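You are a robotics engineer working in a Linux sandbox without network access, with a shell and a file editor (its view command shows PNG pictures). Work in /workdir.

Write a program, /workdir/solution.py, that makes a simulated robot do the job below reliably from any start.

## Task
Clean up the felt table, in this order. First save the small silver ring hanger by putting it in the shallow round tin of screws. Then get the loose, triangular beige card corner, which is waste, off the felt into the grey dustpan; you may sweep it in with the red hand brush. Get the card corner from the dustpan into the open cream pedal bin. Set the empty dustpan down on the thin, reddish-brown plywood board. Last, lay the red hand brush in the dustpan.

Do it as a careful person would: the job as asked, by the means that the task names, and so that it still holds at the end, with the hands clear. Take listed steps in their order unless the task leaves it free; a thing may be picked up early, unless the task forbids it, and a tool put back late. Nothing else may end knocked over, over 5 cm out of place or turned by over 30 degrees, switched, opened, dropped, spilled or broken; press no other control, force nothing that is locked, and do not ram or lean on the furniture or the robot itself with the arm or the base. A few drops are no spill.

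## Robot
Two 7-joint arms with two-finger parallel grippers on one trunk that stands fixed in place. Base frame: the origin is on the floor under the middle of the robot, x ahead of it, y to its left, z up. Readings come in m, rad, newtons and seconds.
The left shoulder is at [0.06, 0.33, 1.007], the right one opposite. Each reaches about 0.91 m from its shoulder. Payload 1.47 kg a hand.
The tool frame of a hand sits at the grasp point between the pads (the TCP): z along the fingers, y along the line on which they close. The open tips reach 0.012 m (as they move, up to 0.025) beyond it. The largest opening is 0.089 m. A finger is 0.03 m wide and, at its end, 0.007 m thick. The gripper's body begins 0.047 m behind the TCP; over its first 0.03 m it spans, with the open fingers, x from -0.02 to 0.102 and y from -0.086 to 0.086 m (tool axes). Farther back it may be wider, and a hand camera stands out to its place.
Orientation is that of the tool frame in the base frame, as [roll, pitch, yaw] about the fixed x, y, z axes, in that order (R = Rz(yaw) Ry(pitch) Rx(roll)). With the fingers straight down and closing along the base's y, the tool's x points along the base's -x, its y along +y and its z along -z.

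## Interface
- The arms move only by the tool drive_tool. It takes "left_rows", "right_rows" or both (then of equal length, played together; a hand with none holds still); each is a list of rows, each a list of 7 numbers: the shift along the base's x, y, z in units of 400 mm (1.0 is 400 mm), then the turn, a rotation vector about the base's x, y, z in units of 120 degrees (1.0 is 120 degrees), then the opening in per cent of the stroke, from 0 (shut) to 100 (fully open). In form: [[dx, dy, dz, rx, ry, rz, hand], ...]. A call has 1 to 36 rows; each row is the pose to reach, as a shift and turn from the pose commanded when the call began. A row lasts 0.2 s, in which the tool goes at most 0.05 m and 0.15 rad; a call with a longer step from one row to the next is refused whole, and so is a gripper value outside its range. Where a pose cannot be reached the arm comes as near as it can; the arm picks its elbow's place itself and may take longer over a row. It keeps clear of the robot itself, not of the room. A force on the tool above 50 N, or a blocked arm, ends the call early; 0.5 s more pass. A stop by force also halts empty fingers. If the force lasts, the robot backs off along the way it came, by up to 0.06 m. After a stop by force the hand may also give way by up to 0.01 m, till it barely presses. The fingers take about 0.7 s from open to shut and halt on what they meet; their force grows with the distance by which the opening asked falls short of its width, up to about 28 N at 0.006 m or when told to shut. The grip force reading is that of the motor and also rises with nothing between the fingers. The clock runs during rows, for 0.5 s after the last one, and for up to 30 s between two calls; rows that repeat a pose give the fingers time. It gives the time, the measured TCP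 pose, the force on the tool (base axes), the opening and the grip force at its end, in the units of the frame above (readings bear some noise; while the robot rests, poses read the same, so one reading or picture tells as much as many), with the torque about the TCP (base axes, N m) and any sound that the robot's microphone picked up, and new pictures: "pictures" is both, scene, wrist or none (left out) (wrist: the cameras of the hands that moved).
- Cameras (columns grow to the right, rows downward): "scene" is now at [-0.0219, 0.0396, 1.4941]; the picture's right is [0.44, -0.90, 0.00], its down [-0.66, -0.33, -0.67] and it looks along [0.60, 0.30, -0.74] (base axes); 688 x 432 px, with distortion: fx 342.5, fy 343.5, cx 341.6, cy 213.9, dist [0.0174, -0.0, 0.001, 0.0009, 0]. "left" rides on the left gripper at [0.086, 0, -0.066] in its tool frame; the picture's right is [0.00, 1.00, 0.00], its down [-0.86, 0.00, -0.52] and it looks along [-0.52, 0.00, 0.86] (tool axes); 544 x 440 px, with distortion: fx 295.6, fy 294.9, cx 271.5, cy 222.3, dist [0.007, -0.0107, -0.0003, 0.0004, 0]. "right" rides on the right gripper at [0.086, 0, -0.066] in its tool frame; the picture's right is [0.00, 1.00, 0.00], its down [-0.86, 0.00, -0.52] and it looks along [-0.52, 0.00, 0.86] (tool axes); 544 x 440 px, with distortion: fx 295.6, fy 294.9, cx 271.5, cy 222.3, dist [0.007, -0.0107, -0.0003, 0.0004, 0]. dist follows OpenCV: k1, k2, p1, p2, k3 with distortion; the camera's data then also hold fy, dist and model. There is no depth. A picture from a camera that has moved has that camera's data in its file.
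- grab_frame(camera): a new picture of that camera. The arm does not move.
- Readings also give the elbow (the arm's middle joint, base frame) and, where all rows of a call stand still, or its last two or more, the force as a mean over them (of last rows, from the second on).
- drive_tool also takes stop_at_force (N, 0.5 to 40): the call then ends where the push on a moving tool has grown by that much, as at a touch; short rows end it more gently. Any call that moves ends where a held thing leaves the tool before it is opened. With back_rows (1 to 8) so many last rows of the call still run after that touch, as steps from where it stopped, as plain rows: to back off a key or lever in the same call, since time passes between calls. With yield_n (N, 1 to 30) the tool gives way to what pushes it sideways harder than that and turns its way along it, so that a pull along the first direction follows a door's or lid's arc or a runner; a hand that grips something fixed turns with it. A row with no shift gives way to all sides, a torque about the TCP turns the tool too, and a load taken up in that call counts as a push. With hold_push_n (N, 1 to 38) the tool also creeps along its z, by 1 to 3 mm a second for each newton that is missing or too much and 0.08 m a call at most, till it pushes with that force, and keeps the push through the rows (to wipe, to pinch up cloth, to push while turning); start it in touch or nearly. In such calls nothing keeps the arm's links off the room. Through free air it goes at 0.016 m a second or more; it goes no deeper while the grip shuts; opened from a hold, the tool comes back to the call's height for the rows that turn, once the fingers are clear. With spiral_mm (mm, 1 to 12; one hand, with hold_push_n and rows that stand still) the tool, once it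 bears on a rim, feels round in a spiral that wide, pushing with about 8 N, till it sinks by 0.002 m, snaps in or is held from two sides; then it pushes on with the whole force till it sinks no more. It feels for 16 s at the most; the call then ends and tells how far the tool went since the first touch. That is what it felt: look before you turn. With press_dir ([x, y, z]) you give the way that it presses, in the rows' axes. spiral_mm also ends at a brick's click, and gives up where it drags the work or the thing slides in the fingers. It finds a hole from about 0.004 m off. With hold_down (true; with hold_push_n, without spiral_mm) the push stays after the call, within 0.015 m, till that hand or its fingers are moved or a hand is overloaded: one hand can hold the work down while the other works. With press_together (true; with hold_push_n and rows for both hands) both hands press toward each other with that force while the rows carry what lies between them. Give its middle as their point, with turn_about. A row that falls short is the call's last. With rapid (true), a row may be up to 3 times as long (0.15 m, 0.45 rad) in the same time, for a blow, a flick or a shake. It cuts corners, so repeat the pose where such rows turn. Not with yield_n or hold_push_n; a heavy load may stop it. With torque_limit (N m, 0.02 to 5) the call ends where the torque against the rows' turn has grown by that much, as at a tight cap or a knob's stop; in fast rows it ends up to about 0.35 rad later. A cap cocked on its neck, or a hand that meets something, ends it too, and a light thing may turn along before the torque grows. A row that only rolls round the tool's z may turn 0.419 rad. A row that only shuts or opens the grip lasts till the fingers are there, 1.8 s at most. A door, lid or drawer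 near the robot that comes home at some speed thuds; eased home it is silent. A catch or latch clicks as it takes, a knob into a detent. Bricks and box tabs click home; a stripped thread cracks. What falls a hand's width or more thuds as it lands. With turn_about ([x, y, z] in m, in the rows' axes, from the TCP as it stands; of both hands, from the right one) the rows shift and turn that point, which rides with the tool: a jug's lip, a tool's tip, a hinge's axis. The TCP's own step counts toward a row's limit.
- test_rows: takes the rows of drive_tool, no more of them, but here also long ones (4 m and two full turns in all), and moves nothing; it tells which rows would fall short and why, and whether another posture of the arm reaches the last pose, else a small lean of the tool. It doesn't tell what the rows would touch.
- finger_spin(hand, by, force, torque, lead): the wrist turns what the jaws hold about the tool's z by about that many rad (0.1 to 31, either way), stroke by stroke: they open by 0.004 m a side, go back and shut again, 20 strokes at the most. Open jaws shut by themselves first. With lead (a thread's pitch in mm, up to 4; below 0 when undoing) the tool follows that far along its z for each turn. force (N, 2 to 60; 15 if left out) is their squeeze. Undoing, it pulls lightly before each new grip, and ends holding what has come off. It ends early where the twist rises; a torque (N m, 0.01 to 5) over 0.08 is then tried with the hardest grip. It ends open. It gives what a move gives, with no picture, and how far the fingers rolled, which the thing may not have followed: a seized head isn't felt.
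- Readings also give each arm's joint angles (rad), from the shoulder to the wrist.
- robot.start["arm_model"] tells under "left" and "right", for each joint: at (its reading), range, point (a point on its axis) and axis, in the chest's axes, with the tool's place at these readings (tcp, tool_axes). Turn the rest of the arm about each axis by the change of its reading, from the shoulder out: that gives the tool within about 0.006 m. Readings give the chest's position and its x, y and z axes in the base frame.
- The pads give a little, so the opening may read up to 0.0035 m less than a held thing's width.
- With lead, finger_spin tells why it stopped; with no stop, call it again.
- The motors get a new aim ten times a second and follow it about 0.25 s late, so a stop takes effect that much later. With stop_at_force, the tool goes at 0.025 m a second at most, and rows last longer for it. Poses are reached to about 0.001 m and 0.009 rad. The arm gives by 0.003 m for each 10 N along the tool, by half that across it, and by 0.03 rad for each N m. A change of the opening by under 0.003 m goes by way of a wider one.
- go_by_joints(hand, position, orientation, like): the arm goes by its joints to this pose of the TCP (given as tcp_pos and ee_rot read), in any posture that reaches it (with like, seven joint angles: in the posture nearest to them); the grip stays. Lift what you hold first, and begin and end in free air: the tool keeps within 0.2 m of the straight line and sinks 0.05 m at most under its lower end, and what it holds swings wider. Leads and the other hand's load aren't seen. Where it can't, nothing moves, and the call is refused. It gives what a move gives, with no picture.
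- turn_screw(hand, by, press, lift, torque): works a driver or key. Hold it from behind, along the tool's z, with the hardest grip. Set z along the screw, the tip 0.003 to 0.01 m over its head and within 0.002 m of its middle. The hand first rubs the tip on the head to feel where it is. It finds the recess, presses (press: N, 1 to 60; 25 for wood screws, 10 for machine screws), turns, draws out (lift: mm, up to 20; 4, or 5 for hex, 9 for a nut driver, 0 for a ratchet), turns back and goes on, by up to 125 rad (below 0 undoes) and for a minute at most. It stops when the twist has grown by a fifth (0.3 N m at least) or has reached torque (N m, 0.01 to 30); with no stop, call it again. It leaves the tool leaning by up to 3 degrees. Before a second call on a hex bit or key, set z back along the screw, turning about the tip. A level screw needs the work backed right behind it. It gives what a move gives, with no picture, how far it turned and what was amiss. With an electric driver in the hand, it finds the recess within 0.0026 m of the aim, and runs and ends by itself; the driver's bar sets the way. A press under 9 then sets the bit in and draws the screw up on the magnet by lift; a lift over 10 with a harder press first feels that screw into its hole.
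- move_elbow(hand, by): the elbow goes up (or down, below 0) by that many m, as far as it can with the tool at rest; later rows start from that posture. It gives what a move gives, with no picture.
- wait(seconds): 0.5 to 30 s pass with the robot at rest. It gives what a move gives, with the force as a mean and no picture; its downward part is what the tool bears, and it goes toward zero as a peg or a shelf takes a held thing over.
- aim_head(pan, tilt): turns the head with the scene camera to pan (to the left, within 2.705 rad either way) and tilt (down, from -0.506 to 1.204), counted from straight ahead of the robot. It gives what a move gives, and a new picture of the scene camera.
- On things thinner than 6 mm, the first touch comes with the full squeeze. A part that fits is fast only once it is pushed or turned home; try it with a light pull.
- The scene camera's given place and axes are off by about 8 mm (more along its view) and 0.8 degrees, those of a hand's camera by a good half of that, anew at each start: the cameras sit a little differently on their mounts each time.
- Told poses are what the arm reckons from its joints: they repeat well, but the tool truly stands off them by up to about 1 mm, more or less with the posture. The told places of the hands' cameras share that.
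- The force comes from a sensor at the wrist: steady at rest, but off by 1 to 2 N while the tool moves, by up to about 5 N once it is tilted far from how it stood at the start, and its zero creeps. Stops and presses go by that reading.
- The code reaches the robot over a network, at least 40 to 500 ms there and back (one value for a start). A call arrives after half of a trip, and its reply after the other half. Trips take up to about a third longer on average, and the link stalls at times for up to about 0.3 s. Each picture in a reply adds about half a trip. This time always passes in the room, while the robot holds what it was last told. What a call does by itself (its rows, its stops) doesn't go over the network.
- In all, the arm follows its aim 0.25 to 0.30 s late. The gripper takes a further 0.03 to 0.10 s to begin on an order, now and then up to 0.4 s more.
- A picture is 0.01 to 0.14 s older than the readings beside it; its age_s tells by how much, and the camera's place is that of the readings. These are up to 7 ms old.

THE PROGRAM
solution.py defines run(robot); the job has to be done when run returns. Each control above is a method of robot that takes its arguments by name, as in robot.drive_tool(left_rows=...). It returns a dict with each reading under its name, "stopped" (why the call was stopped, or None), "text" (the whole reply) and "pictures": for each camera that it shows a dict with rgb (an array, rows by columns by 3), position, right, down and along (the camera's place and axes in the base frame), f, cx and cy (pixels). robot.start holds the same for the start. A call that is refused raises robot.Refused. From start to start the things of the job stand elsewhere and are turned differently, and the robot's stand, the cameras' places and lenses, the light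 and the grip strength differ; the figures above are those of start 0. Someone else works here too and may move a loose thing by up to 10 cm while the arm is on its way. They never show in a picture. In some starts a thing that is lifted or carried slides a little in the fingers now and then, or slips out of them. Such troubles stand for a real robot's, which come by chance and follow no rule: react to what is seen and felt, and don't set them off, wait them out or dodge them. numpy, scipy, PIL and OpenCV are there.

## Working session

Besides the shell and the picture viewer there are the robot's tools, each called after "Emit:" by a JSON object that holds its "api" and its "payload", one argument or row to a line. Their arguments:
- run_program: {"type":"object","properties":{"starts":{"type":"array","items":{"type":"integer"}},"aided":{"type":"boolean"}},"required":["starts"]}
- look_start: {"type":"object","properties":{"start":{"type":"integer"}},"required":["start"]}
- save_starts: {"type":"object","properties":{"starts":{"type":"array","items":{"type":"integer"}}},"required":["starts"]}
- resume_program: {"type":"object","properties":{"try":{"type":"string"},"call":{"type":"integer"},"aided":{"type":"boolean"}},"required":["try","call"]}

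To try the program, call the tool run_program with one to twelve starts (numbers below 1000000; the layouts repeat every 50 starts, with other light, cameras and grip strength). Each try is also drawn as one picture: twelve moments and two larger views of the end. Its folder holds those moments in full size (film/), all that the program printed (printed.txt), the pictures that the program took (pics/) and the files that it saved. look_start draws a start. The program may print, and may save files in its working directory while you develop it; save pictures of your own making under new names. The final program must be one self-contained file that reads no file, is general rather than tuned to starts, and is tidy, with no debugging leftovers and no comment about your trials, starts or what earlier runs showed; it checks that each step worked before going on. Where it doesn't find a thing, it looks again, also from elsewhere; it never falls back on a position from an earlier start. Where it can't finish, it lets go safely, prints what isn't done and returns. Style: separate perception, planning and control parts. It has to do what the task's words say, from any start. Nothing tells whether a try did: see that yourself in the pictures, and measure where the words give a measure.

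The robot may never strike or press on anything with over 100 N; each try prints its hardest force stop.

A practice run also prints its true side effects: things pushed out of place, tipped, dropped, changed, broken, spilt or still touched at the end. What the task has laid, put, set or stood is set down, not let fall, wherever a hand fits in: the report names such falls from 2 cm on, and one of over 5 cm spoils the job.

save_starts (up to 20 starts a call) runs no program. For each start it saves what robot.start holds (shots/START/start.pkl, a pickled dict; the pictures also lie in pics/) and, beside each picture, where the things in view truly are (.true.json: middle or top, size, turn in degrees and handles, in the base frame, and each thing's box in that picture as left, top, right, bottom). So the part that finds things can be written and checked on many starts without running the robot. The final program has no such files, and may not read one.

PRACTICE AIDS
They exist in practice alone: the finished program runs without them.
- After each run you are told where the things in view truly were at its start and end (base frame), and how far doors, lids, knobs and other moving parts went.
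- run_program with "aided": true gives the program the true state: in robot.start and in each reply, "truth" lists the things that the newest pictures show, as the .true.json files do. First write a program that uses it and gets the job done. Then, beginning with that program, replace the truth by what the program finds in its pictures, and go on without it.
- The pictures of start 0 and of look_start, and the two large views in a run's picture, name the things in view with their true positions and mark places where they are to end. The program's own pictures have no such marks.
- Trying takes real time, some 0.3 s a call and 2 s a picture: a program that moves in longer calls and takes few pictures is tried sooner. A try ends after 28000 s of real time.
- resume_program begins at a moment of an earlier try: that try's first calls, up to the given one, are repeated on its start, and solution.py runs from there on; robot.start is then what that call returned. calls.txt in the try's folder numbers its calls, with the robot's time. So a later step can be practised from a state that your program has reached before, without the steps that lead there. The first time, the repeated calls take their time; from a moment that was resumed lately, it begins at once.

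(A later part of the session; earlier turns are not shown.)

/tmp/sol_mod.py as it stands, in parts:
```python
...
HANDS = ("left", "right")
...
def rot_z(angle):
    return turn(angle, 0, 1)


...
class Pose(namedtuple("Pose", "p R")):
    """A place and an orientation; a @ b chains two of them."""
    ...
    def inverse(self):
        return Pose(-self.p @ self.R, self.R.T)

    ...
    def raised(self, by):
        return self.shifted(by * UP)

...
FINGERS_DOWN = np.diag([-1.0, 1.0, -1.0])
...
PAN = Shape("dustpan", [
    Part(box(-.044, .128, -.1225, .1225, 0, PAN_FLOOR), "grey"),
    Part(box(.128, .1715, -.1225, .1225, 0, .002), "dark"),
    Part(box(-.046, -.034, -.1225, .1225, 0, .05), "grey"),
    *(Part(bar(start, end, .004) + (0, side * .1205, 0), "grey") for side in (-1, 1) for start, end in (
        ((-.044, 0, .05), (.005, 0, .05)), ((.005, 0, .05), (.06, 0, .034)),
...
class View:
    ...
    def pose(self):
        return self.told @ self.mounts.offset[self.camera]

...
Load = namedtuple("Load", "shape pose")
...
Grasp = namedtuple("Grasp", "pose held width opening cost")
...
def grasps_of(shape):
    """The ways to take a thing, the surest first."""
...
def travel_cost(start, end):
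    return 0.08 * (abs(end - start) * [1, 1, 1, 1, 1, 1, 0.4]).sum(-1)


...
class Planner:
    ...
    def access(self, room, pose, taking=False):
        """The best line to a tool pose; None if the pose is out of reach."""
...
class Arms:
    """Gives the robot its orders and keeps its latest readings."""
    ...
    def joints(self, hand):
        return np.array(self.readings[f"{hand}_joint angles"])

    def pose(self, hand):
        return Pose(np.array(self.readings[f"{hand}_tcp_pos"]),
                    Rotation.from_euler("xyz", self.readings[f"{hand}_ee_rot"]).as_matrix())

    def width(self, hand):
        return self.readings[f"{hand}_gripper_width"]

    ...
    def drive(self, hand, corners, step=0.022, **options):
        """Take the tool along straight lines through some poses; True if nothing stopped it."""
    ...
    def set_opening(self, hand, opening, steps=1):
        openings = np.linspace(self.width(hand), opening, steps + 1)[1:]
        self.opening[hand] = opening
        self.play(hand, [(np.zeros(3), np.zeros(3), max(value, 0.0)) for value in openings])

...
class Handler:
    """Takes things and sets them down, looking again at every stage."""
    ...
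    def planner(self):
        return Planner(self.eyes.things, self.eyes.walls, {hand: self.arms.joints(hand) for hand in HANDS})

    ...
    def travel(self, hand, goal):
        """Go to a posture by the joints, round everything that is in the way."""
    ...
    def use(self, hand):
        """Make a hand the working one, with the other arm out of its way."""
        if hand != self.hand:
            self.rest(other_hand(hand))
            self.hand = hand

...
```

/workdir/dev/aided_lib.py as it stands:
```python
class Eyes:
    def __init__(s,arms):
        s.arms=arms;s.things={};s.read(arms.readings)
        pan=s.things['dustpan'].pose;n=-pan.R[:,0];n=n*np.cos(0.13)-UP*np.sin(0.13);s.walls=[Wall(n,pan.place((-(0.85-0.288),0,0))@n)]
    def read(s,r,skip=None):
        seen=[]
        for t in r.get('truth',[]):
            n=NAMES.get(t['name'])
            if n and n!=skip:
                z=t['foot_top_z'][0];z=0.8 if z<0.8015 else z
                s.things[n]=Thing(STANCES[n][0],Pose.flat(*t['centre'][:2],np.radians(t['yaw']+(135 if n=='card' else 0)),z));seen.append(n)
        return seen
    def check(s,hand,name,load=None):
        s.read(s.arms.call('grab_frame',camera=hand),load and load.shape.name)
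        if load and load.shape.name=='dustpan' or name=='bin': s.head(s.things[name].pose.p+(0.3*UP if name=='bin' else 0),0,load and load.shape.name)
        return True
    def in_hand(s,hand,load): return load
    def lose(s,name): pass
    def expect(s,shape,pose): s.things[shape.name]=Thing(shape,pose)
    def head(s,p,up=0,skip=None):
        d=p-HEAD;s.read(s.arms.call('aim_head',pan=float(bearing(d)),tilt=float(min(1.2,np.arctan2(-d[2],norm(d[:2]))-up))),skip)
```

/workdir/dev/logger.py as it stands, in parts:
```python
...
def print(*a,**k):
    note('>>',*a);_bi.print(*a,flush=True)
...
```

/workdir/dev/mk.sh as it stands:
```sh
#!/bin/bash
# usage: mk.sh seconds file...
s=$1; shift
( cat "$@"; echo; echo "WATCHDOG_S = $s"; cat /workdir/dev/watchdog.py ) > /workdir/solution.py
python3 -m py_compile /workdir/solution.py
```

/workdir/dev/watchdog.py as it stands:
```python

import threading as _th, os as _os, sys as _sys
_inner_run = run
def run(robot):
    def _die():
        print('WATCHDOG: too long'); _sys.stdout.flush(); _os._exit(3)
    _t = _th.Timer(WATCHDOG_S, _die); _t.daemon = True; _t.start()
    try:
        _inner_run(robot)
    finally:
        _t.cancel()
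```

Emit:
{"api": "run_program", "payload": {
  "starts": [2,8,15,16,22,27,9,33],
  "aided": true
}}

```text
start 2: the program ran to its end; ended at 171 s after 130 calls; force stops 0; side effects: none; picture: runs/013_start2/film.png
truly, at the start (base frame, m): picture hanger middle [0.489, 0.28, 0.807], turned 0.0 degrees; screw tin middle [0.471, -0.146, 0.807], turned 110.0 degrees; card corner middle [0.402, -0.036, 0.813], turned -11.0 degrees; dustpan middle [0.37, 0.187, 0.832], turned -90.0 degrees; pedal bin middle [0.34, 0.51, 0.972], turned 0.0 degrees; plywood backing board middle [0.744, 0.359, 0.802], turned 106.0 degrees; hand brush middle [0.807, 0.664, 0.839], turned -167.0 degrees; pedal bin lid middle [0.34, 0.658, 1.274], turned to 94.0 degrees (shut 0.0, open 94.0)
truly, at the end (base frame, m): picture hanger middle [0.476, -0.157, 0.813], turned 43.0 degrees; screw tin middle [0.471, -0.146, 0.807], turned 110.0 degrees; dustpan middle [0.745, 0.359, 0.836], turned 106.0 degrees; pedal bin middle [0.34, 0.51, 0.972], turned 0.0 degrees; plywood backing board middle [0.744, 0.359, 0.802], turned 106.0 degrees; hand brush middle [0.777, 0.405, 0.846], turned -179.0 degrees; stapler base middle [0.897, 0.057, 0.802], turned to 0.1 degrees (shut 170.0, open 0.0)
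truly, parts that move: pedal bin lid turns from 0 (shut) to 94 (open) degrees: 94 at the start, 94 to 94 on the way, 94 at the end; pedal turns from 0 (shut) to 6 (open) degrees: -0 at the start, -0 to -0 on the way, -0 at the end; stapler base turns from 170 (shut) to 0 (open) degrees: 0.1 at the start, 0.1 to 0.1 on the way, 0.1 at the end; stapler handle turns from 0 (shut) to 8 (open) degrees: -0 at the start, -0 to -0 on the way, -0 at the end
MISHAP hanger the hanger slipped out of the fingers
MISHAP hanger something has moved
no plan hanger

start 8: the program ran to its end; ended at 203 s after 158 calls; force stops 0; side effects: none; picture: runs/013_start8/film.png
truly, at the start (base frame, m): picture hanger middle [0.539, 0.23, 0.807], turned 0.0 degrees; screw tin middle [0.52, -0.109, 0.807], turned -123.0 degrees; card corner middle [0.389, -0.264, 0.813], turned -59.0 degrees; dustpan middle [0.42, 0.138, 0.832], turned -90.0 degrees; pedal bin middle [0.363, 0.488, 0.972], turned -97.0 degrees; plywood backing board middle [0.825, 0.294, 0.802], turned 112.0 degrees; hand brush middle [0.689, 0.647, 0.839], turned 3.0 degrees; pedal bin lid middle [0.51, 0.469, 1.274], turned to 94.0 degrees (shut 0.0, open 94.0)
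truly, at the end (base frame, m): picture hanger middle [0.526, -0.11, 0.813], turned 1.0 degrees; screw tin middle [0.52, -0.109, 0.807], turned -123.0 degrees; dustpan middle [0.827, 0.286, 0.836], turned 114.0 degrees; pedal bin middle [0.363, 0.488, 0.972], turned -97.0 degrees; plywood backing board middle [0.826, 0.292, 0.802], turned 112.0 degrees; hand brush middle [0.767, 0.364, 0.84], turned -19.0 degrees; stapler base middle [0.947, 0.007, 0.802], turned to 0.2 degrees (shut 170.0, open 0.0); screwdriver middle [1.094, 0.049, 0.812], turned -90.0 degrees; red abstract painting middle [1.268, 0.347, 1.049], turned -87.0 degrees
truly, parts that move: pedal bin lid turns from 0 (shut) to 94 (open) degrees: 94 at the start, 94 to 94 on the way, 94 at the end; pedal turns from 0 (shut) to 6 (open) degrees: -0 at the start, -0 to -0 on the way, -0 at the end; stapler base turns from 170 (shut) to 0 (open) degrees: 0.2 at the start, 0.2 to 0.2 on the way, 0.2 at the end; stapler handle turns from 0 (shut) to 8 (open) degrees: -0 at the start, -0 to -0 on the way, -0 at the end
MISHAP dustpan the dustpan slipped out of the fingers
MISHAP dustpan the dustpan slipped out of the fingers
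MISHAP brush the brush slipped out of the fingers

start 15: the program ran to its end; ended at 218 s after 149 calls; force stops 0; side effects: corner was dropped, not set down; picture: runs/013_start15/film.png
truly, at the start (base frame, m): picture hanger middle [0.69, 0.18, 0.807], turned 0.0 degrees; screw tin middle [0.713, -0.233, 0.807], turned -109.0 degrees; card corner middle [0.591, -0.409, 0.813], turned -73.0 degrees; dustpan middle [0.57, 0.088, 0.832], turned -90.0 degrees; pedal bin middle [0.513, 0.468, 0.972], turned 167.0 degrees; plywood backing board middle [0.9, 0.15, 0.802], turned -90.0 degrees; hand brush middle [0.809, 0.483, 0.839], turned -139.0 degrees; pedal bin lid middle [0.481, 0.323, 1.274], turned to 94.0 degrees (shut 0.0, open 94.0)
truly, at the end (base frame, m): screw tin middle [0.713, -0.233, 0.807], turned -109.0 degrees; card corner middle [0.69, 0.589, 0.803], turned 74.0 degrees; dustpan middle [0.888, 0.134, 0.836], turned -90.0 degrees; pedal bin middle [0.513, 0.468, 0.972], turned 167.0 degrees; plywood backing board middle [0.9, 0.15, 0.802], turned -90.0 degrees; hand brush middle [0.809, 0.483, 0.839], turned -139.0 degrees; pedal bin lid middle [0.481, 0.323, 1.274], turned to 94.0 degrees (shut 0.0, open 94.0)
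truly, parts that move: pedal bin lid turns from 0 (shut) to 94 (open) degrees: 94 at the start, 94 to 94 on the way, 94 at the end; stapler base turns from 170 (shut) to 0 (open) degrees: 0.2 at the start, 0.2 to 0.2 on the way, 0.2 at the end; stapler handle turns from 0 (shut) to 8 (open) degrees: -0 at the start, -0 to -0 on the way, -0 at the end
MISHAP hanger the hanger slipped out of the fingers
no plan hanger
MISHAP card a move was stopped on its way
MISHAP card the card slipped out of the fingers
no plan card
MISHAP brush the way to the brush is not free
MISHAP brush the way to the brush is not free
MISHAP brush the way to the brush is not free

start 16: the program ran to its end; ended at 228 s after 139 calls; force stops 0; side effects: none; picture: runs/013_start16/film.png
truly, at the start (base frame, m): picture hanger middle [0.489, 0.28, 0.807], turned 0.0 degrees; screw tin middle [0.509, -0.139, 0.807], turned -85.0 degrees; card corner middle [0.406, -0.14, 0.813], turned 14.0 degrees; dustpan middle [0.37, 0.188, 0.832], turned -90.0 degrees; pedal bin middle [0.398, 0.565, 0.972], turned 78.0 degrees; plywood backing board middle [0.7, 0.25, 0.802], turned -90.0 degrees; hand brush middle [0.818, 0.587, 0.839], turned -57.0 degrees; pedal bin lid middle [0.253, 0.595, 1.274], turned to 94.0 degrees (shut 0.0, open 94.0)
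truly, at the end (base frame, m): picture hanger middle [0.51, -0.139, 0.813], turned -60.0 degrees; screw tin middle [0.509, -0.139, 0.807], turned -85.0 degrees; dustpan middle [0.701, 0.253, 0.836], turned 90.0 degrees; pedal bin middle [0.398, 0.565, 0.972], turned 78.0 degrees; plywood backing board middle [0.7, 0.25, 0.802], turned -90.0 degrees; hand brush middle [0.71, 0.266, 0.848], turned 137.0 degrees; pedal middle [0.545, 0.535, 0.839], turned to -0.0 degrees (shut 0.0, open 6.0); stapler base middle [0.897, 0.057, 0.802], turned to 0.2 degrees (shut 170.0, open 0.0); cardboard strip middle [0.67, -0.043, 0.801], turned -90.0 degrees; rag middle [0.809, -0.046, 0.825], its own corners [[0.789, -0.004, 0.803], [0.896, 0.018, 0.809], [0.874, -0.139, 0.842], [0.759, -0.071, 0.8]], 42% lying open; stapler middle [0.897, -0.039, 0.805], turned -90.0 degrees; screwdriver middle [1.044, 0.099, 0.812], turned -90.0 degrees; stapler handle middle [0.897, -0.058, 0.822], turned to -0.0 degrees (shut 0.0, open 8.0)
truly, parts that move: pedal bin lid turns from 0 (shut) to 94 (open) degrees: 94 at the start, 94 to 94 on the way, 94 at the end; pedal turns from 0 (shut) to 6 (open) degrees: -0 at the start, -0 to -0 on the way, -0 at the end; stapler base turns from 170 (shut) to 0 (open) degrees: 0.2 at the start, 0.2 to 0.2 on the way, 0.2 at the end; stapler handle turns from 0 (shut) to 8 (open) degrees: -0 at the start, -0 to -0 on the way, -0 at the end
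MISHAP brush the fingers did not get hold of the brush

start 22: the program ran to its end; ended at 207 s after 150 calls; force stops 0; side effects: none; picture: runs/013_start22/film.png
truly, at the start (base frame, m): picture hanger middle [0.489, 0.28, 0.807], turned 0.0 degrees; screw tin middle [0.502, -0.105, 0.807], turned 14.0 degrees; card corner middle [0.42, -0.3, 0.813], turned -59.0 degrees; dustpan middle [0.37, 0.188, 0.832], turned -90.0 degrees; pedal bin middle [0.357, 0.573, 0.972], turned 89.0 degrees; plywood backing board middle [0.76, 0.237, 0.802], turned -173.0 degrees; hand brush middle [0.787, 0.556, 0.839], turned 43.0 degrees; pedal bin lid middle [0.209, 0.577, 1.274], turned to 94.0 degrees (shut 0.0, open 94.0)
truly, at the end (base frame, m): picture hanger middle [0.508, -0.104, 0.813], turned -4.0 degrees; screw tin middle [0.502, -0.105, 0.807], turned 14.0 degrees; dustpan middle [0.761, 0.237, 0.836], turned -173.0 degrees; pedal bin middle [0.357, 0.573, 0.972], turned 89.0 degrees; plywood backing board middle [0.76, 0.237, 0.802], turned -173.0 degrees; hand brush middle [0.722, 0.276, 0.846], turned -83.0 degrees; stapler base middle [0.897, 0.057, 0.802], turned to 0.2 degrees (shut 170.0, open 0.0); cardboard strip middle [0.67, -0.043, 0.801], turned -90.0 degrees; rag middle [0.809, -0.046, 0.825], its own corners [[0.789, -0.004, 0.803], [0.896, 0.018, 0.809], [0.874, -0.139, 0.842], [0.759, -0.071, 0.8]], 42% lying open; screwdriver middle [1.044, 0.099, 0.812], turned -90.0 degrees; stapler handle middle [0.897, -0.058, 0.822], turned to -0.0 degrees (shut 0.0, open 8.0)
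truly, parts that move: pedal bin lid turns from 0 (shut) to 94 (open) degrees: 94 at the start, 94 to 94 on the way, 94 at the end; pedal turns from 0 (shut) to 6 (open) degrees: -0 at the start, -0 to -0 on the way, -0 at the end; stapler base turns from 170 (shut) to 0 (open) degrees: 0.2 at the start, 0.2 to 0.2 on the way, 0.2 at the end; stapler handle turns from 0 (shut) to 8 (open) degrees: -0 at the start, -0 to -0 on the way, -0 at the end

start 27: the program ran to its end; ended at 176 s after 129 calls; force stops 0; side effects: hand brush was dropped, not set down; hand brush was let fall 6 cm into its place; picture: runs/013_start27/film.png
truly, at the start (base frame, m): picture hanger middle [0.489, 0.48, 0.807], turned 0.0 degrees; screw tin middle [0.479, 0.075, 0.807], turned -117.0 degrees; card corner middle [0.214, -0.147, 0.813], turned -161.0 degrees; dustpan middle [0.37, 0.388, 0.832], turned -90.0 degrees; pedal bin middle [0.371, 0.769, 0.972], turned 106.0 degrees; plywood backing board middle [0.7, 0.45, 0.802], turned -90.0 degrees; hand brush middle [0.692, 0.837, 0.839], turned -24.0 degrees
truly, at the end (base frame, m): picture hanger middle [0.485, 0.073, 0.813], turned 3.0 degrees; screw tin middle [0.479, 0.075, 0.807], turned -117.0 degrees; dustpan middle [0.702, 0.454, 0.836], turned 91.0 degrees; pedal bin middle [0.371, 0.769, 0.972], turned 106.0 degrees; plywood backing board middle [0.7, 0.45, 0.802], turned -90.0 degrees; hand brush middle [0.745, 0.711, 0.83], turned 20.0 degrees; pedal middle [0.515, 0.811, 0.839], turned to -0.0 degrees (shut 0.0, open 6.0); stapler base middle [0.897, 0.257, 0.802], turned to 0.2 degrees (shut 170.0, open 0.0)
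truly, parts that move: pedal turns from 0 (shut) to 6 (open) degrees: -0 at the start, -0 to -0 on the way, -0 at the end; stapler base turns from 170 (shut) to 0 (open) degrees: 0.2 at the start, 0.2 to 0.2 on the way, 0.2 at the end; stapler handle turns from 0 (shut) to 8 (open) degrees: -0 at the start, -0 to -0 on the way, -0 at the end; pedal bin lid turns from 0 (shut) to 94 (open) degrees: 94 at the start, 94 to 94 on the way, 94 at the end
MISHAP brush the brush slipped out of the fingers
MISHAP brush a move was stopped on its way
MISHAP brush the brush slipped out of the fingers

start 9: the program ran to its end; ended at 185 s after 141 calls; force stops 0; side effects: none; picture: runs/013_start9/film.png
truly, at the start (base frame, m): picture hanger middle [0.545, -0.572, 0.807], turned -45.0 degrees; screw tin middle [0.308, -0.901, 0.807], turned 70.0 degrees; card corner middle [0.221, -0.779, 0.813], turned 97.0 degrees; dustpan middle [0.395, -0.553, 0.832], turned -135.0 degrees; pedal bin middle [0.569, -0.251, 0.972], turned 144.0 degrees; plywood backing board middle [0.728, -0.799, 0.802], turned 130.0 degrees; pedal bin lid middle [0.482, -0.37, 1.274], turned to 94.0 degrees (shut 0.0, open 94.0)
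truly, at the end (base frame, m): dustpan middle [0.729, -0.798, 0.836], turned 130.0 degrees; pedal bin middle [0.569, -0.251, 0.972], turned 144.0 degrees; plywood backing board middle [0.728, -0.799, 0.802], turned 130.0 degrees; hand brush middle [0.665, -0.789, 0.847], turned 24.0 degrees; stapler base middle [0.675, -1.019, 0.802], turned to 0.2 degrees (shut 170.0, open 0.0); rag middle [0.539, -1.029, 0.825], its own corners [[0.555, -0.985, 0.803], [0.647, -1.045, 0.809], [0.52, -1.14, 0.842], [0.487, -1.011, 0.8]], 42% lying open
truly, parts that move: pedal bin lid turns from 0 (shut) to 94 (open) degrees: 94 at the start, 94 to 94 on the way, 94 at the end; stapler base turns from 170 (shut) to 0 (open) degrees: 0.2 at the start, 0.2 to 0.2 on the way, 0.2 at the end; stapler handle turns from 0 (shut) to 8 (open) degrees: -0 at the start, -0 to -0 on the way, -0 at the end; pedal turns from 0 (shut) to 6 (open) degrees: -0 at the start, -0 to -0 on the way, -0 at the end
MISHAP dustpan the dustpan slipped out of the fingers

start 33: the program ran to its end; ended at 200 s after 129 calls; force stops 0; side effects: none; picture: runs/013_start33/film.png
truly, at the start (base frame, m): picture hanger middle [0.489, 0.38, 0.807], turned 0.0 degrees; screw tin middle [0.484, 0.007, 0.807], turned 22.0 degrees; card corner middle [0.403, -0.223, 0.813], turned 44.0 degrees; dustpan middle [0.37, 0.288, 0.832], turned -90.0 degrees; pedal bin middle [0.311, 0.668, 0.972], turned -26.0 degrees; plywood backing board middle [0.7, 0.35, 0.802], turned -90.0 degrees; hand brush middle [0.804, 0.658, 0.839], turned -23.0 degrees
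truly, at the end (base frame, m): picture hanger middle [0.487, 0.005, 0.813], turned -8.0 degrees; screw tin middle [0.484, 0.007, 0.807], turned 22.0 degrees; dustpan middle [0.702, 0.349, 0.836], turned 90.0 degrees; pedal bin middle [0.311, 0.668, 0.972], turned -26.0 degrees; plywood backing board middle [0.7, 0.35, 0.802], turned -90.0 degrees; hand brush middle [0.658, 0.398, 0.847], turned -15.0 degrees; cardboard strip middle [0.67, 0.057, 0.801], turned -90.0 degrees; pedal middle [0.245, 0.533, 0.839], turned to -0.0 degrees (shut 0.0, open 6.0); stapler base middle [0.897, 0.157, 0.802], turned to 0.2 degrees (shut 170.0, open 0.0); rag middle [0.809, 0.054, 0.825], its own corners [[0.789, 0.096, 0.803], [0.896, 0.118, 0.809], [0.874, -0.039, 0.842], [0.759, 0.029, 0.8]], 42% lying open
truly, parts that move: pedal turns from 0 (shut) to 6 (open) degrees: -0 at the start, -0 to -0 on the way, -0 at the end; stapler base turns from 170 (shut) to 0 (open) degrees: 0.2 at the start, 0.2 to 0.2 on the way, 0.2 at the end; stapler handle turns from 0 (shut) to 8 (open) degrees: -0 at the start, -0 to -0 on the way, -0 at the end; pedal bin lid turns from 0 (shut) to 94 (open) degrees: 94 at the start, 94 to 94 on the way, 94 at the end
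```

```bash
cd /workdir; for s in 2 15; do echo "--- $s"; grep -n -B9 -A2 "MISHAP" runs/013_start$s/log.txt | cut -d- -f2- | cut -c1-210 | head -52; done
```

```text
--- 2
 12   16.0 drive l p[0.493 0.28  0.866] w0.0316 F[-0.1  0.1  0.1] 
 13    0.0 grab_ left
 14   18.4 drive l p[0.492 0.28  0.826] w0.0316 F[0.  0.  0.2] 
 15   20.1 drive l p[0.493 0.28  0.826] w0.0152 F[0.  0.1 0. ]  [hanger (0.49, 0.28, 0.807, -4.0, 4) rel[-0.003 -0.     0.019]]
 16   21.9 drive l p[0.493 0.281 0.942] w0.0148 F[-0.1  0.3  0. ]  [hanger (0.489, 0.283, 0.924, -12.0, 8) rel[-0.004 -0.002  0.018]]
 17    0.0 grab_ left
 18   23.3 go_by l p[0.536 0.148 0.947] w0.0148 F[-0.2  0.2  0.1]  [hanger (0.531, 0.151, 0.928, -12.0, 6) rel[-0.004 -0.002  0.019]]
 19   25.4 go_by l p[0.531 0.    0.946] w0.0148 F[ 0.   0.  -0.1]  [hanger (0.527, 0.003, 0.928, -12.0, 6) rel[-0.004 -0.002  0.018]]
 20   28.0 go_by l p[ 0.475 -0.146  0.954] w0.0039 F[0. 0. 0.]  [hanger (0.466, -0.138, 0.927, -77.0, 43) rel[-0.009 -0.008  0.026]]
23:>> MISHAP hanger the hanger slipped out of the fingers
 21   29.6 aim_h 
===== hanger tin 1
plan left 0.3 [0.004 0.    0.026] lean 0 skew 0
 22   30.7 drive l p[ 0.475 -0.146  0.954] w0.0320 F[0.  0.1 0.1]  SOUND ['heard: thud'] [hanger (0.476, -0.157, 0.813, 43.0, 50) rel[0.    0.012 0.141]]
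 23   32.0 go_by l p[ 0.473 -0.147  0.976] w0.0320 F[ 0.  -0.3 -0.2] 
 24   33.5 go_by l p[ 0.471 -0.148  0.999] w0.0320 F[0.1 0.  0. ] 
 25   34.8 go_by l p[ 0.468 -0.146  1.023] w0.0320 F[-0.1  0.   0. ] 
 26   36.2 go_by l p[ 0.468 -0.141  1.05 ] w0.0320 F[-0.1 -0.1  0. ] 
 27    0.0 grab_ left
 28   37.2 drive l p[ 0.466 -0.142  1.049] w0.0320 F[0. 0. 0.] 
34:>> MISHAP hanger something has moved
 29   38.8 aim_h 
===== hanger tin 2
--- 15
 20   29.6 drive l p[0.686 0.18  0.946] w0.0117 F[-0.2 -0.2 -0.5]  [hanger (0.69, 0.18, 0.922, 1.0, 3) rel[-0.006  0.     0.023]]
 21    0.0 grab_ left
 22   31.4 go_by l p[0.73  0.011 0.94 ] w0.0117 F[-0.5  0.1 -0.2]  [hanger (0.736, 0.011, 0.917, -23.0, 5) rel[-0.006 -0.     0.023]]
 23   32.8 go_by l p[ 0.724 -0.137  0.928] w0.0117 F[-0.5 -0.2 -0.6]  [hanger (0.731, -0.14, 0.905, -44.0, 6) rel[-0.005 -0.     0.023]]
 24   34.4 go_by l p[ 0.707 -0.226  0.958] w0.0117 F[-0.2 -0.8 -0.5]  [hanger (0.713, -0.233, 0.937, -59.0, 12) rel[-0.006 -0.     0.023]]
 25    0.0 grab_ left
 26   36.3 drive l p[ 0.707 -0.224  0.888] w0.0000 F[-0.2 -0.5 -0.1] STOP stopped in row 4 (left hand): the held thing left the tool; the commanded pose is now the measured one [hanger (0.732, -0.23, 0.813, -6.
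 27   38.0 drive l p[ 0.707 -0.225  0.958] w0.0000 F[-0.1 -0.6 -0.5] 
 28   39.0 go_by l p[ 0.707 -0.225  0.959] w0.0000 F[ 0.6 -0.2 -0.6] 
31:>> MISHAP hanger the hanger slipped out of the fingers
 29   40.5 aim_h 
===== hanger tin 1
-
 76  113.2 drive l p[0.57  0.038 0.829] w0.0407 F[-0.3 -0.5 -0.6]  [card (0.587, 0.037, 0.817, -45.0, 1) rel[ 0.001 -0.017  0.012]]
 77  115.1 drive l p[0.57  0.038 0.944] w0.0407 F[ 0.  -0.1 -1.5]  [card (0.588, 0.038, 0.928, -45.0, 4) rel[ 0.    -0.018  0.016]]
 78    0.0 grab_ left
 79  117.9 go_by l p[0.675 0.025 1.204] w0.0407 F[-0.2 -0.4 -0.1]  [card (0.698, 0.027, 1.2, -31.0, 41) rel[-0.    -0.018  0.015]]
 80  120.0 go_by l p[0.644 0.041 1.484] w0.0407 F[-0.3  0.2 -0.6]  [card (0.666, 0.046, 1.491, -4.0, 76) rel[-0.    -0.019  0.015]]
 81  121.2 go_by l p[0.611 0.325 1.575] w0.0405 F[-1.3  0.6 -0.2]  [card (0.625, 0.336, 1.589, -61.0, 85) rel[-0.001 -0.019  0.013]]
 82  122.4 go_by l p[0.436 0.537 1.653] w0.0405 F[-0.7 -0.9 -0.4]  [card (0.444, 0.549, 1.671, -37.0, 92) rel[-0.    -0.019  0.013]]
 83  125.1 go_by l p[0.509 0.611 1.415] w0.0372 F[-0.2 -0.3 -0.8]  [card (0.527, 0.628, 1.418, -23.0, 70) rel[ 0.001 -0.021  0.014]]
 84  126.5 go_by l p[0.525 0.552 1.292] w0.0000 F[ 0.6  0.4 -1.1] dq[ 0.08  0.04 -0.17 -0.06 -0.03 -0.15  0.04] STOP stopped (left hand): the held thing left the tool; the commanded pose is now the measured one
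94:>> MISHAP card a move was stopped on its way
 85  127.8 aim_h 
===== card bin 1
 86  129.9 go_by l p[0.504 0.518 1.289] w0.0000 F[-0.7  0.  -0.8] 
98:>> MISHAP card the card slipped out of the fingers
 87  131.4 aim_h 
===== card bin 2
-
127  192.4 go_by l p[0.862 0.052 1.071] w0.0612 F[-0.1  0.  -0.3] 
128  193.7 go_by l p[0.895 0.089 1.104] w0.0612 F[ 0.  -0.1 -0.2] 
129  195.0 go_by l p[0.907 0.132 1.108] w0.0612 F[ 0.  -0.1 -0.3] 
130  196.4 go_by l p[0.894 0.205 1.089] w0.0612 F[ 0.1  0.1 -0.5] 
131  197.6 go_by l p[0.85  0.256 1.048] w0.0612 F[-0.5 -0.2 -1. ] 
132  198.9 go_by l p[0.776 0.278 1.003] w0.0612 F[-0.1 -0.6 -0.1] 
133  200.3 go_by l p[0.683 0.279 0.974] w0.0612 F[-0.6 -0.1 -0.6] 
134    0.0 grab_ left
135  201.4 drive l p[0.682 0.279 0.974] w0.0612 F[-0.6  0.1 -0.2] 
154:>> MISHAP brush the way to the brush is not free
136  202.7 aim_h 
===== brush dustpan 1
137  204.0 aim_h 
plan left 3.3 [0.12  0.    0.059] lean 58 skew 0
138  206.3 drive l p[0.682 0.279 0.974] w0.0612 F[-0.3  0.  -0.3] 
139  207.2 go_by l p[0.682 0.279 0.974] w0.0612 F[-0.5 -0.1 -0.5] 
140    0.0 grab_ left
141  208.3 drive l p[0.682 0.279 0.974] w0.0612 F[-0.3  0.2 -0.4] 
163:>> MISHAP brush the way to the brush is not free
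142  209.6 aim_h 
===== brush dustpan 2
143  210.9 aim_h 
```

```bash
cd /workdir && f(){ sed -E 's/; the commanded pose is now the measured one//; s/stopped (in row [0-9]+ )?\(\w+ hand\)//; s/F\[[^]]*\]//' | cut -c1-200; }; echo "--- 8"; awk '/===== dustpan board 0/,0' runs/013_start8/log.txt | grep -E "=====|plan|MISHAP|\[dust|\[brush|STOP|SOUND" | f; echo "--- 27";  awk '/===== brush dustpan 0/,0' runs/013_start27/log.txt | grep -E "=====|plan|MISHAP|\[dust|\[brush|STOP|SOUND" | f
```

```text
--- 8
===== dustpan board 0
plan left 0.6 [0.03  0.12  0.032] lean 0 skew 0
 82  103.9 drive l p[0.54  0.107 0.948] w0.0000   [dustpan (0.451, 0.143, 0.832, -94.0, 0) rel[-0.036  0.089  0.116]]
>> MISHAP dustpan the dustpan slipped out of the fingers
===== dustpan board 1
plan left 0.4 [0.03  0.12  0.032] lean 0 skew 0
 98  124.6 drive l p[0.569 0.105 0.948] w0.0000  STOP : the held thing left the tool [dustpan (0.456, 0.144, 0.832, -95.0, 0) rel[ 0.031 -0.115  0.116]]
>> MISHAP dustpan the dustpan slipped out of the fingers
===== dustpan board 2
plan left 0.3 [0.03  0.12  0.032] lean 0 skew 0
108  137.9 drive l p[0.573 0.103 0.947] w0.0027   [dustpan (0.455, 0.146, 0.945, -95.0, 1) rel[ 0.032 -0.121  0.002]]
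111  140.4 go_by l p[0.586 0.1   0.952] w0.0027   [dustpan (0.482, 0.17, 0.948, -109.0, 2) rel[ 0.032 -0.121  0.002]]
112  141.8 go_by l p[0.612 0.122 0.954] w0.0027   [dustpan (0.547, 0.229, 0.949, -135.0, 2) rel[ 0.031 -0.121  0.002]]
113  143.1 go_by l p[0.635 0.147 0.954] w0.0031   [dustpan (0.623, 0.272, 0.947, -160.0, 2) rel[ 0.031 -0.122  0.005]]
114  144.6 go_by l p[0.656 0.174 0.951] w0.0031   [dustpan (0.7, 0.291, 0.943, 174.0, 2) rel[ 0.031 -0.121  0.005]]
115  145.9 go_by l p[0.674 0.203 0.946] w0.0031   [dustpan (0.764, 0.289, 0.936, 148.0, 3) rel[ 0.031 -0.121  0.005]]
116  147.9 go_by l p[0.69  0.239 0.95 ] w0.0031   [dustpan (0.803, 0.293, 0.943, 130.0, 2) rel[ 0.032 -0.122  0.005]]
117  149.1 go_by l p[0.701 0.277 0.951] w0.0031   [dustpan (0.825, 0.294, 0.945, 112.0, 1) rel[ 0.031 -0.121  0.005]]
120  151.9 drive l p[0.703 0.276 0.875] w0.0031   [dustpan (0.827, 0.292, 0.871, 112.0, 1) rel[ 0.031 -0.121  0.005]]
123  155.6 drive l p[0.703 0.277 0.84 ] w0.0027  STOP : the force on the tool changed by as much as was asked; the commanded pose now li [dustpan (0.827, 0.293, 0.836, 112.0, 0) rel[ 0.031 -0.121  0.0
===== brush dustpan 0
plan left 5.7 [0.111 0.    0.06 ] lean 45 skew 40
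136  172.2 drive l p[0.8   0.651 0.861] w0.0887   [brush (0.689, 0.647, 0.839, 3.0, 2) rel[-0.075 -0.073 -0.044]]
137  175.6 drive l p[0.8   0.649 0.861] w0.0163   [brush (0.708, 0.578, 0.817, 43.0, 80) rel[-0.113 -0.011 -0.051]]
138  178.4 drive l p[0.802 0.519 0.976] w0.0000  STOP : the held thing left the tool [dustpan (0.827, 0.291, 0.836, 112.0, 0) rel[-0.196  0.184  0.001]] [board (0.826, 0.292, 0.802, 112.0, 0) rel[-0.2
>> MISHAP brush the brush slipped out of the fingers
===== brush dustpan 1
plan left 1.8 [0.071 0.    0.06 ] lean 45 skew 0
148  193.7 drive l p[0.766 0.382 0.976] w0.0235   [brush (0.701, 0.354, 0.947, 24.0, 176) rel[-0.071 -0.    -0.03 ]]
150  195.3 go_by l p[0.839 0.333 0.982] w0.0235   [brush (0.774, 0.307, 0.953, 22.0, 177) rel[-0.07  -0.001 -0.029]]
152  196.8 drive l p[0.838 0.334 0.907] w0.0235   [brush (0.773, 0.308, 0.877, 22.0, 177) rel[-0.071 -0.    -0.028]]
154  198.8 drive l p[0.838 0.333 0.885] w0.0235  STOP : the force on the tool changed by as much as was asked; the commanded pose now li [dustpan (0.827, 0.286, 0.836, 114.0, 0) rel[-0.054  0.04   0.0
155  200.4 drive l p[0.839 0.334 0.886] w0.0435   [brush (0.767, 0.364, 0.84, -19.0, 176) rel[-0.071 -0.055 -0.007]]
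--- 27
===== brush dustpan 0
plan left 5.1 [0.111 0.    0.06 ] lean 45 skew 40
112  152.2 drive l p[0.793 0.789 0.861] w0.0177   SOUND ['heard: click'] [brush (0.676, 0.801, 0.82, 0.0, 77) rel[-0.107 -0.043 -0.048]]
113  154.2 drive l p[0.804 0.733 0.935] w0.0000  STOP : the held thing left the tool [brush (0.676, 0.797, 0.822, 0.0, 89) rel[-0.155 -0.096  0.003]]
>> MISHAP brush the brush slipped out of the fingers
===== brush dustpan 1
plan left 3.6 [0.071 0.    0.06 ] lean 45 skew 28
122  167.8 drive l p[0.747 0.795 0.861] w0.0189   [brush (0.672, 0.801, 0.818, 5.0, 73) rel[-0.075 -0.041 -0.014]]
123  170.0 drive l p[0.787 0.737 0.975] w0.0160   [brush (0.737, 0.731, 0.89, 25.0, 89) rel[-0.093 -0.019  0.027]]
125  171.3 go_by l p[0.776 0.692 0.992] w0.0000  dq[-0.17  0.05  0.03 -0.15  0.14  0.06 -0.18] STOP : the held thing left the tool SOUND ['heard: thud'] [brush (0.745, 0.711, 0.83, 20.0, 177) rel[-0.1
>> MISHAP brush a move was stopped on its way
===== brush dustpan 2
>> MISHAP brush the brush slipped out of the fingers
```

```bash
cd /workdir && f(){ sed -E 's/; the commanded pose is now the measured one//; s/stopped (in row [0-9]+ )?\(\w+ hand\)/\1/' | cut -c1-200; }; echo "--- 8"; grep -E "^ (7[7-9]|8[0-2]|9[4-8]) |^10[4-8] " runs/013_start8/log.txt | f; echo "--- 9";  grep -B7 "MISHAP" runs/013_start9/log.txt | f; echo "--- 16";  awk '/===== brush dustpan 0/,0' runs/013_start16/log.txt | grep -E "=====|plan|MISHAP|\[dust|\[brush|STOP|SOUND" | f | head -12; for s in 2 8 9 15 16 22 27 33; do echo $s $(grep -o "w0.0[0-9]*" runs/013_start$s/log.txt | uniq | tr '\n' ' ' | sed 's/w0.0//g'); done; cat runs/013_start8/calls.txt | sed -n 80,83p; ls runs/013_start8
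```

```text
--- 8
 77    0.0 grab_ left
 78   98.0 drive l p[0.54  0.108 0.872] w0.0296 F[ 0.  -0.5 -0.2] 
 79    0.0 grab_ left
 80  100.3 drive l p[0.541 0.108 0.832] w0.0296 F[-0.2 -0.5  0. ] 
 81  102.1 drive l p[0.541 0.108 0.832] w0.0031 F[ 0.  -0.4 -0.2] 
 82  103.9 drive l p[0.54  0.107 0.948] w0.0000 F[ 0.  -1.  -0.1]  [dustpan (0.451, 0.143, 0.832, -94.0, 0) rel[-0.036  0.089  0.116]]
 94  118.3 drive l p[0.569 0.105 0.872] w0.0299 F[ 0.1 -0.6  0.1] 
 95    0.0 grab_ left
 96  120.6 drive l p[0.569 0.105 0.832] w0.0299 F[ 0.1 -0.6 -0.2] 
 97  122.4 drive l p[0.569 0.105 0.832] w0.0027 F[ 0.5 -0.5 -0.5] 
 98  124.6 drive l p[0.569 0.105 0.948] w0.0000 F[ 0.1 -0.1 -0.2] STOP in row 6 : the held thing left the tool [dustpan (0.456, 0.144, 0.832, -95.0, 0) rel[ 0.031 -0.115  0.116]]
104  130.8 drive l p[0.574 0.103 0.872] w0.0299 F[ 0.  -0.5 -0.2] 
105    0.0 grab_ left
106  133.1 drive l p[0.574 0.104 0.832] w0.0299 F[ 0.2 -0.7 -0.2] 
107  135.0 drive l p[0.574 0.103 0.832] w0.0031 F[-0.3 -0.8  0.1] 
108  137.9 drive l p[0.573 0.103 0.947] w0.0027 F[ 0.1 -0.5 -2.5]  [dustpan (0.455, 0.146, 0.945, -95.0, 1) rel[ 0.032 -0.121  0.002]]
--- 9
 87  113.4 go_by r p[ 0.456 -0.663  0.951] w0.0300 F[ 0.1 -0.6  1.2] 
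 88    0.0 grab_ right
 89  114.9 drive r p[ 0.454 -0.663  0.875] w0.0300 F[ 0.1 -1.   0.6] 
 90    0.0 grab_ right
 91  117.3 drive r p[ 0.456 -0.663  0.835] w0.0300 F[ 0.  -0.7  1.4] 
 92  118.9 drive r p[ 0.456 -0.663  0.835] w0.0029 F[ 0.1 -0.7  1. ] 
 93  120.8 drive r p[ 0.455 -0.663  0.95 ] w0.0000 F[ 0.  -1.3  0.8]  [dustpan (0.419, -0.558, 0.832, -140.0, 0) rel[-0.016 -0.1    0.127]]
>> MISHAP dustpan the dustpan slipped out of the fingers
--- 16
===== brush dustpan 0
plan left 4.3 [-0.076  0.     0.067] lean 45 skew 40
113  185.8 drive l p[0.774 0.65  0.868] w0.0000 F[-0.6  0.8  0.1]  [brush (0.791, 0.577, 0.819, -88.0, 90) rel[-0.084  0.026 -0.015]]
>> MISHAP brush the fingers did not get hold of the brush
===== brush dustpan 1
plan left 2.1 [0.038 0.    0.061] lean 30 skew 15
124  205.3 drive l p[0.791 0.539 0.863] w0.0172 F[-1.4  0.1  2.7]  [brush (0.805, 0.574, 0.817, -95.0, 78) rel[0.01  0.005 0.058]]
125  207.8 drive l p[0.734 0.523 0.975] w0.0168 F[-0.9  0.6 -1.9]  [brush (0.747, 0.559, 0.929, -95.0, 77) rel[0.01  0.005 0.059]]
127  210.0 go_by l p[0.722 0.483 0.965] w0.0168 F[-0.4  0.6 -2.2]  [brush (0.741, 0.507, 0.914, -117.0, 72) rel[0.01  0.006 0.059]]
128  211.6 go_by l p[0.714 0.438 0.96 ] w0.0164 F[-0.8  0.2 -2.8]  [brush (0.738, 0.445, 0.906, -145.0, 80) rel[0.01  0.009 0.058]]
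129  213.3 go_by l p[0.706 0.393 0.962] w0.0164 F[-0.9  0.4 -2.5]  [brush (0.731, 0.384, 0.909, -171.0, 84) rel[0.011 0.01  0.058]]
130  214.9 go_by l p[0.698 0.346 0.969] w0.0164 F[-0.9  0.4 -2.4]  [brush (0.72, 0.323, 0.919, 162.0, 87) rel[0.009 0.01  0.058]]
2 889 316 152 148 039 320 640 410 605 636 410 605 296 027 031 027 031 027 172 764 359 558
8 887 316 153 299 639 408 605 636 408 609 296 031 000 299 027 000 299 031 027 031 027 180 887 163 000 612 235 435
9 887 315 152 300 640 409 604 636 409 405 608 300 029 000 300 032 029 184 887 365 359 564
15 889 317 117 000 640 407 605 640 407 405 372 000 299 029 033 029 180 612
16 888 321 153 300 640 407 603 636 412 608 295 028 032 028 176 888 000 888 769 172 168 164 160 344
22 887 316 153 299 639 405 408 605 639 411 408 405 612 299 027 031 027 180 500 221 415
27 887 320 151 299 639 411 408 615 660 636 408 609 296 027 032 027 180 887 177 000 887 189 160 000
33 887 320 151 145 304 644 408 604 636 632 411 609 296 027 032 027 172 503 360 556
80 100.3 s drive_tool
81 102.1 s drive_tool
82 103.9 s drive_tool
83 105.0 s aim_head
calls.txt
film
film.png
log.txt
pics
pics.pkl
printed.txt
solution.py
```

```bash
cd /workdir && cat > dev/exp9.py <<'EOF'
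def run(robot):
    arms=Arms(robot);eyes=Eyes(arms);H=CTX['H']=Handler(arms,eyes)
    def tru():
        t=[t for t in arms.readings['truth'] if t['name']=='dustpan'];return t[0] if t else dict(tilt=-1,centre=[0,0,0])
    wall=grasps_of(PAN)[:4]
    hand_g=[Grasp(Pose(np.array([-.066,0,.033]),rot_z(f)@FINGERS_DOWN),)*2+(.024,.05,0) if 0 else Grasp(Pose(np.array([-.066,0,.033]),rot_z(f)@FINGERS_DOWN),Pose(np.array([-.066,0,.033]),rot_z(f)@FINGERS_DOWN),.024,.05,0) for f in (0,np.pi)]
    for label,G in (('wall',wall),('handle',hand_g)):
        eyes.head(eyes.things['dustpan'].pose.p,0.1);th=eyes.things['dustpan'];best=None
        for g,h in product(G,HANDS):
            room=H.planner().room(h,g.opening,Load(PAN,g.held.inverse()),True);w=H.planner().access(room,th.pose@g.pose,True)
            if w:
                c=w.costs+.5*travel_cost(arms.joints(h),w.entries)
                if best is None or c.min()<best[0]: best=(c.min(),g,h,w.entries[c.argmin()])
        if not best: print('no access',label);continue
        _,g,h,q=best;H.use(h);arms.set_opening(h,g.opening);H.travel(h,q);eyes.check(h,'dustpan')
        for k in range(7):
            eyes.read(arms.readings);th=eyes.things['dustpan'];P=th.pose@g.pose
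            arms.drive(h,[P.raised(.05),P]);arms.set_opening(h,0,steps=3);o='%s %d w%.4f gf%.0f'%(label,k,arms.width(h),arms.readings[h+'_gripper_force'])
            for z in ((.008,.02,.06) if k%2 else (.06,)):
                arms.drive(h,[P.raised(z)]);o+=' | t%d w%.4f F%.1f'%(tru()['tilt'],arms.width(h),arms.readings[h+'_wrist_force'][2])
            arms.drive(h,[P.raised(.1),P.raised(.02)]);o+=' | t%d w%.4f'%(tru()['tilt'],arms.width(h));print(o)
            if arms.width(h)>.001: arms.drive(h,[P.raised(.001)],stop_at_force=5)
            else: arms.drive(h,[P.raised(.07)])
            arms.set_opening(h,g.opening,steps=2)
        arms.drive(h,[P.raised(.115)])
EOF
dev/mk.sh 1200 dev/src/{00_head,10_arm,20_things,50_plan,55_goals,60_control}.py dev/logger.py dev/aided_lib.py dev/exp9.py
```

```text
(no output)
```

Emit:
{"api": "run_program", "payload": {
  "starts": [8,9],
  "aided": true
}}

```text
start 8: the program ran to its end; ended at 174 s after 121 calls; force stops 0; side effects: none; picture: runs/014_start8/film.png
truly, at the start (base frame, m): picture hanger middle [0.539, 0.23, 0.807], turned 0.0 degrees; screw tin middle [0.52, -0.109, 0.807], turned -123.0 degrees; card corner middle [0.389, -0.264, 0.813], turned -59.0 degrees; dustpan middle [0.42, 0.138, 0.832], turned -90.0 degrees; pedal bin middle [0.363, 0.488, 0.972], turned -97.0 degrees; plywood backing board middle [0.825, 0.294, 0.802], turned 112.0 degrees; hand brush middle [0.689, 0.647, 0.839], turned 3.0 degrees; pedal bin lid middle [0.51, 0.469, 1.274], turned to 94.0 degrees (shut 0.0, open 94.0)
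truly, at the end (base frame, m): picture hanger middle [0.539, 0.23, 0.807], turned 0.0 degrees; dustpan middle [0.416, 0.137, 0.832], turned -91.0 degrees; pedal bin middle [0.363, 0.488, 0.972], turned -97.0 degrees; plywood backing board middle [0.825, 0.294, 0.802], turned 112.0 degrees; hand brush middle [0.689, 0.647, 0.839], turned 3.0 degrees; pedal bin lid middle [0.51, 0.469, 1.274], turned to 94.0 degrees (shut 0.0, open 94.0); cardboard strip middle [0.72, -0.093, 0.801], turned -90.0 degrees
truly, parts that move: pedal bin lid turns from 0 (shut) to 94 (open) degrees: 94 at the start, 94 to 94 on the way, 94 at the end; stapler base turns from 170 (shut) to 0 (open) degrees: 0.2 at the start, 0.2 to 0.2 on the way, 0.2 at the end; pedal turns from 0 (shut) to 6 (open) degrees: -0 at the start, -0 to -0 on the way, -0 at the end
wall 0 w0.0027 gf25 | t1 w0.0027 F-2.6 | t0 w0.0027
wall 1 w0.0031 gf26 | t1 w0.0027 F-3.1 | t1 w0.0027 F-2.1 | t1 w0.0027 F-2.6 | t1 w0.0027
wall 2 w0.0027 gf26 | t1 w0.0027 F-2.9 | t1 w0.0027
wall 3 w0.0027 gf26 | t1 w0.0027 F-2.9 | t0 w0.0031 F0.3 | t0 w0.0000 F-0.7 | t0 w0.0000
wall 4 w0.0027 gf26 | t1 w0.0027 F-2.4 | t0 w0.0027
wall 5 w0.0027 gf25 | t1 w0.0027 F-2.4 | t0 w0.0027 F-2.5 | t1 w0.0027 F-2.6 | t1 w0.0027
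wall 6 w0.0027 gf25 | t1 w0.0027 F-2.7 | t0 w0.0027
handle 0 w0.0218 gf28 | t0 w0.0218 F-2.8 | t1 w0.0218
handle 1 w0.0218 gf28 | t1 w0.0218 F-2.5 | t0 w0.0221 F2.0 | t1 w0.0221 F-2.7 | t0 w0.0221
handle 2 w0.0218 gf27 | t0 w0.0218 F-2.5 | t0 w0.0218
handle 3 w0.0218 gf28 | t1 w0.0218 F-2.5 | t0 w0.0218 F-3.2 | t0 w0.0218 F-3.0 | t0 w0.0218
handle 4 w0.0218 gf27 | t0 w0.0218 F-3.0 | t5 w0.0218
handle 5 w0.0218 gf28 | t0 w0.0218 F-2.7 | t1 w0.0218 F-2.1 | t0 w0.0218 F-2.9 | t0 w0.0218
handle 6 w0.0218 gf28 | t1 w0.0218 F-2.2 | t0 w0.0218

start 9: the program ran to its end; ended at 171 s after 115 calls; force stops 0; side effects: none; picture: runs/014_start9/film.png
truly, at the start (base frame, m): picture hanger middle [0.545, -0.572, 0.807], turned -45.0 degrees; screw tin middle [0.308, -0.901, 0.807], turned 70.0 degrees; card corner middle [0.221, -0.779, 0.813], turned 97.0 degrees; dustpan middle [0.395, -0.553, 0.832], turned -135.0 degrees; pedal bin middle [0.569, -0.251, 0.972], turned 144.0 degrees; plywood backing board middle [0.728, -0.799, 0.802], turned 130.0 degrees; pedal bin lid middle [0.482, -0.37, 1.274], turned to 94.0 degrees (shut 0.0, open 94.0)
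truly, at the end (base frame, m): picture hanger middle [0.545, -0.572, 0.807], turned -45.0 degrees; screw tin middle [0.308, -0.901, 0.807], turned 70.0 degrees; card corner middle [0.221, -0.779, 0.813], turned 97.0 degrees; dustpan middle [0.397, -0.499, 0.832], turned -137.0 degrees; pedal bin middle [0.569, -0.251, 0.972], turned 144.0 degrees; plywood backing board middle [0.728, -0.799, 0.802], turned 130.0 degrees; pedal bin lid middle [0.482, -0.37, 1.274], turned to 94.0 degrees (shut 0.0, open 94.0); pedal middle [0.658, -0.13, 0.839], turned to -0.0 degrees (shut 0.0, open 6.0)
truly, parts that move: pedal bin lid turns from 0 (shut) to 94 (open) degrees: 94 at the start, 94 to 94 on the way, 94 at the end; stapler base turns from 170 (shut) to 0 (open) degrees: 0.2 at the start, 0.2 to 0.2 on the way, 0.2 at the end; pedal turns from 0 (shut) to 6 (open) degrees: -0 at the start, -0 to -0 on the way, -0 at the end
wall 0 w0.0000 gf23 | t0 w0.0000 F0.2 | t0 w0.0000
wall 1 w0.0029 gf26 | t1 w0.0029 F-2.6 | t1 w0.0029 F-2.2 | t1 w0.0029 F-2.2 | t1 w0.0029
wall 2 w0.0032 gf26 | t1 w0.0029 F-2.4 | t1 w0.0029
wall 3 w0.0029 gf25 | t2 w0.0029 F-2.5 | t1 w0.0029 F-2.4 | t0 w0.0029 F-2.2 | t1 w0.0029
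wall 4 w0.0032 gf25 | t2 w0.0032 F-2.6 | t1 w0.0029
wall 5 w0.0032 gf25 | t1 w0.0029 F-2.6 | t1 w0.0029 F-2.4 | t1 w0.0029 F-2.4 | t1 w0.0029
wall 6 w0.0029 gf25 | t1 w0.0029 F-2.4 | t1 w0.0029
handle 0 w0.0217 gf27 | t1 w0.0217 F-2.3 | t5 w0.0217
handle 1 w0.0217 gf28 | t1 w0.0217 F-2.5 | t0 w0.0217 F-2.3 | t0 w0.0217 F-2.7 | t0 w0.0217
handle 2 w0.0217 gf28 | t1 w0.0217 F-2.0 | t0 w0.0217
handle 3 w0.0217 gf28 | t1 w0.0217 F-2.5 | t0 w0.0217 F-2.6 | t0 w0.0217 F-2.3 | t1 w0.0217
handle 4 w0.0217 gf28 | t1 w0.0217 F-2.0 | t0 w0.0217
handle 5 w0.0217 gf28 | t0 w0.0217 F-2.4 | t0 w0.0217 F-2.3 | t0 w0.0217 F-2.4 | t0 w0.0217
handle 6 w0.0217 gf28 | t1 w0.0217 F-2.6 | t1 w0.0217
```

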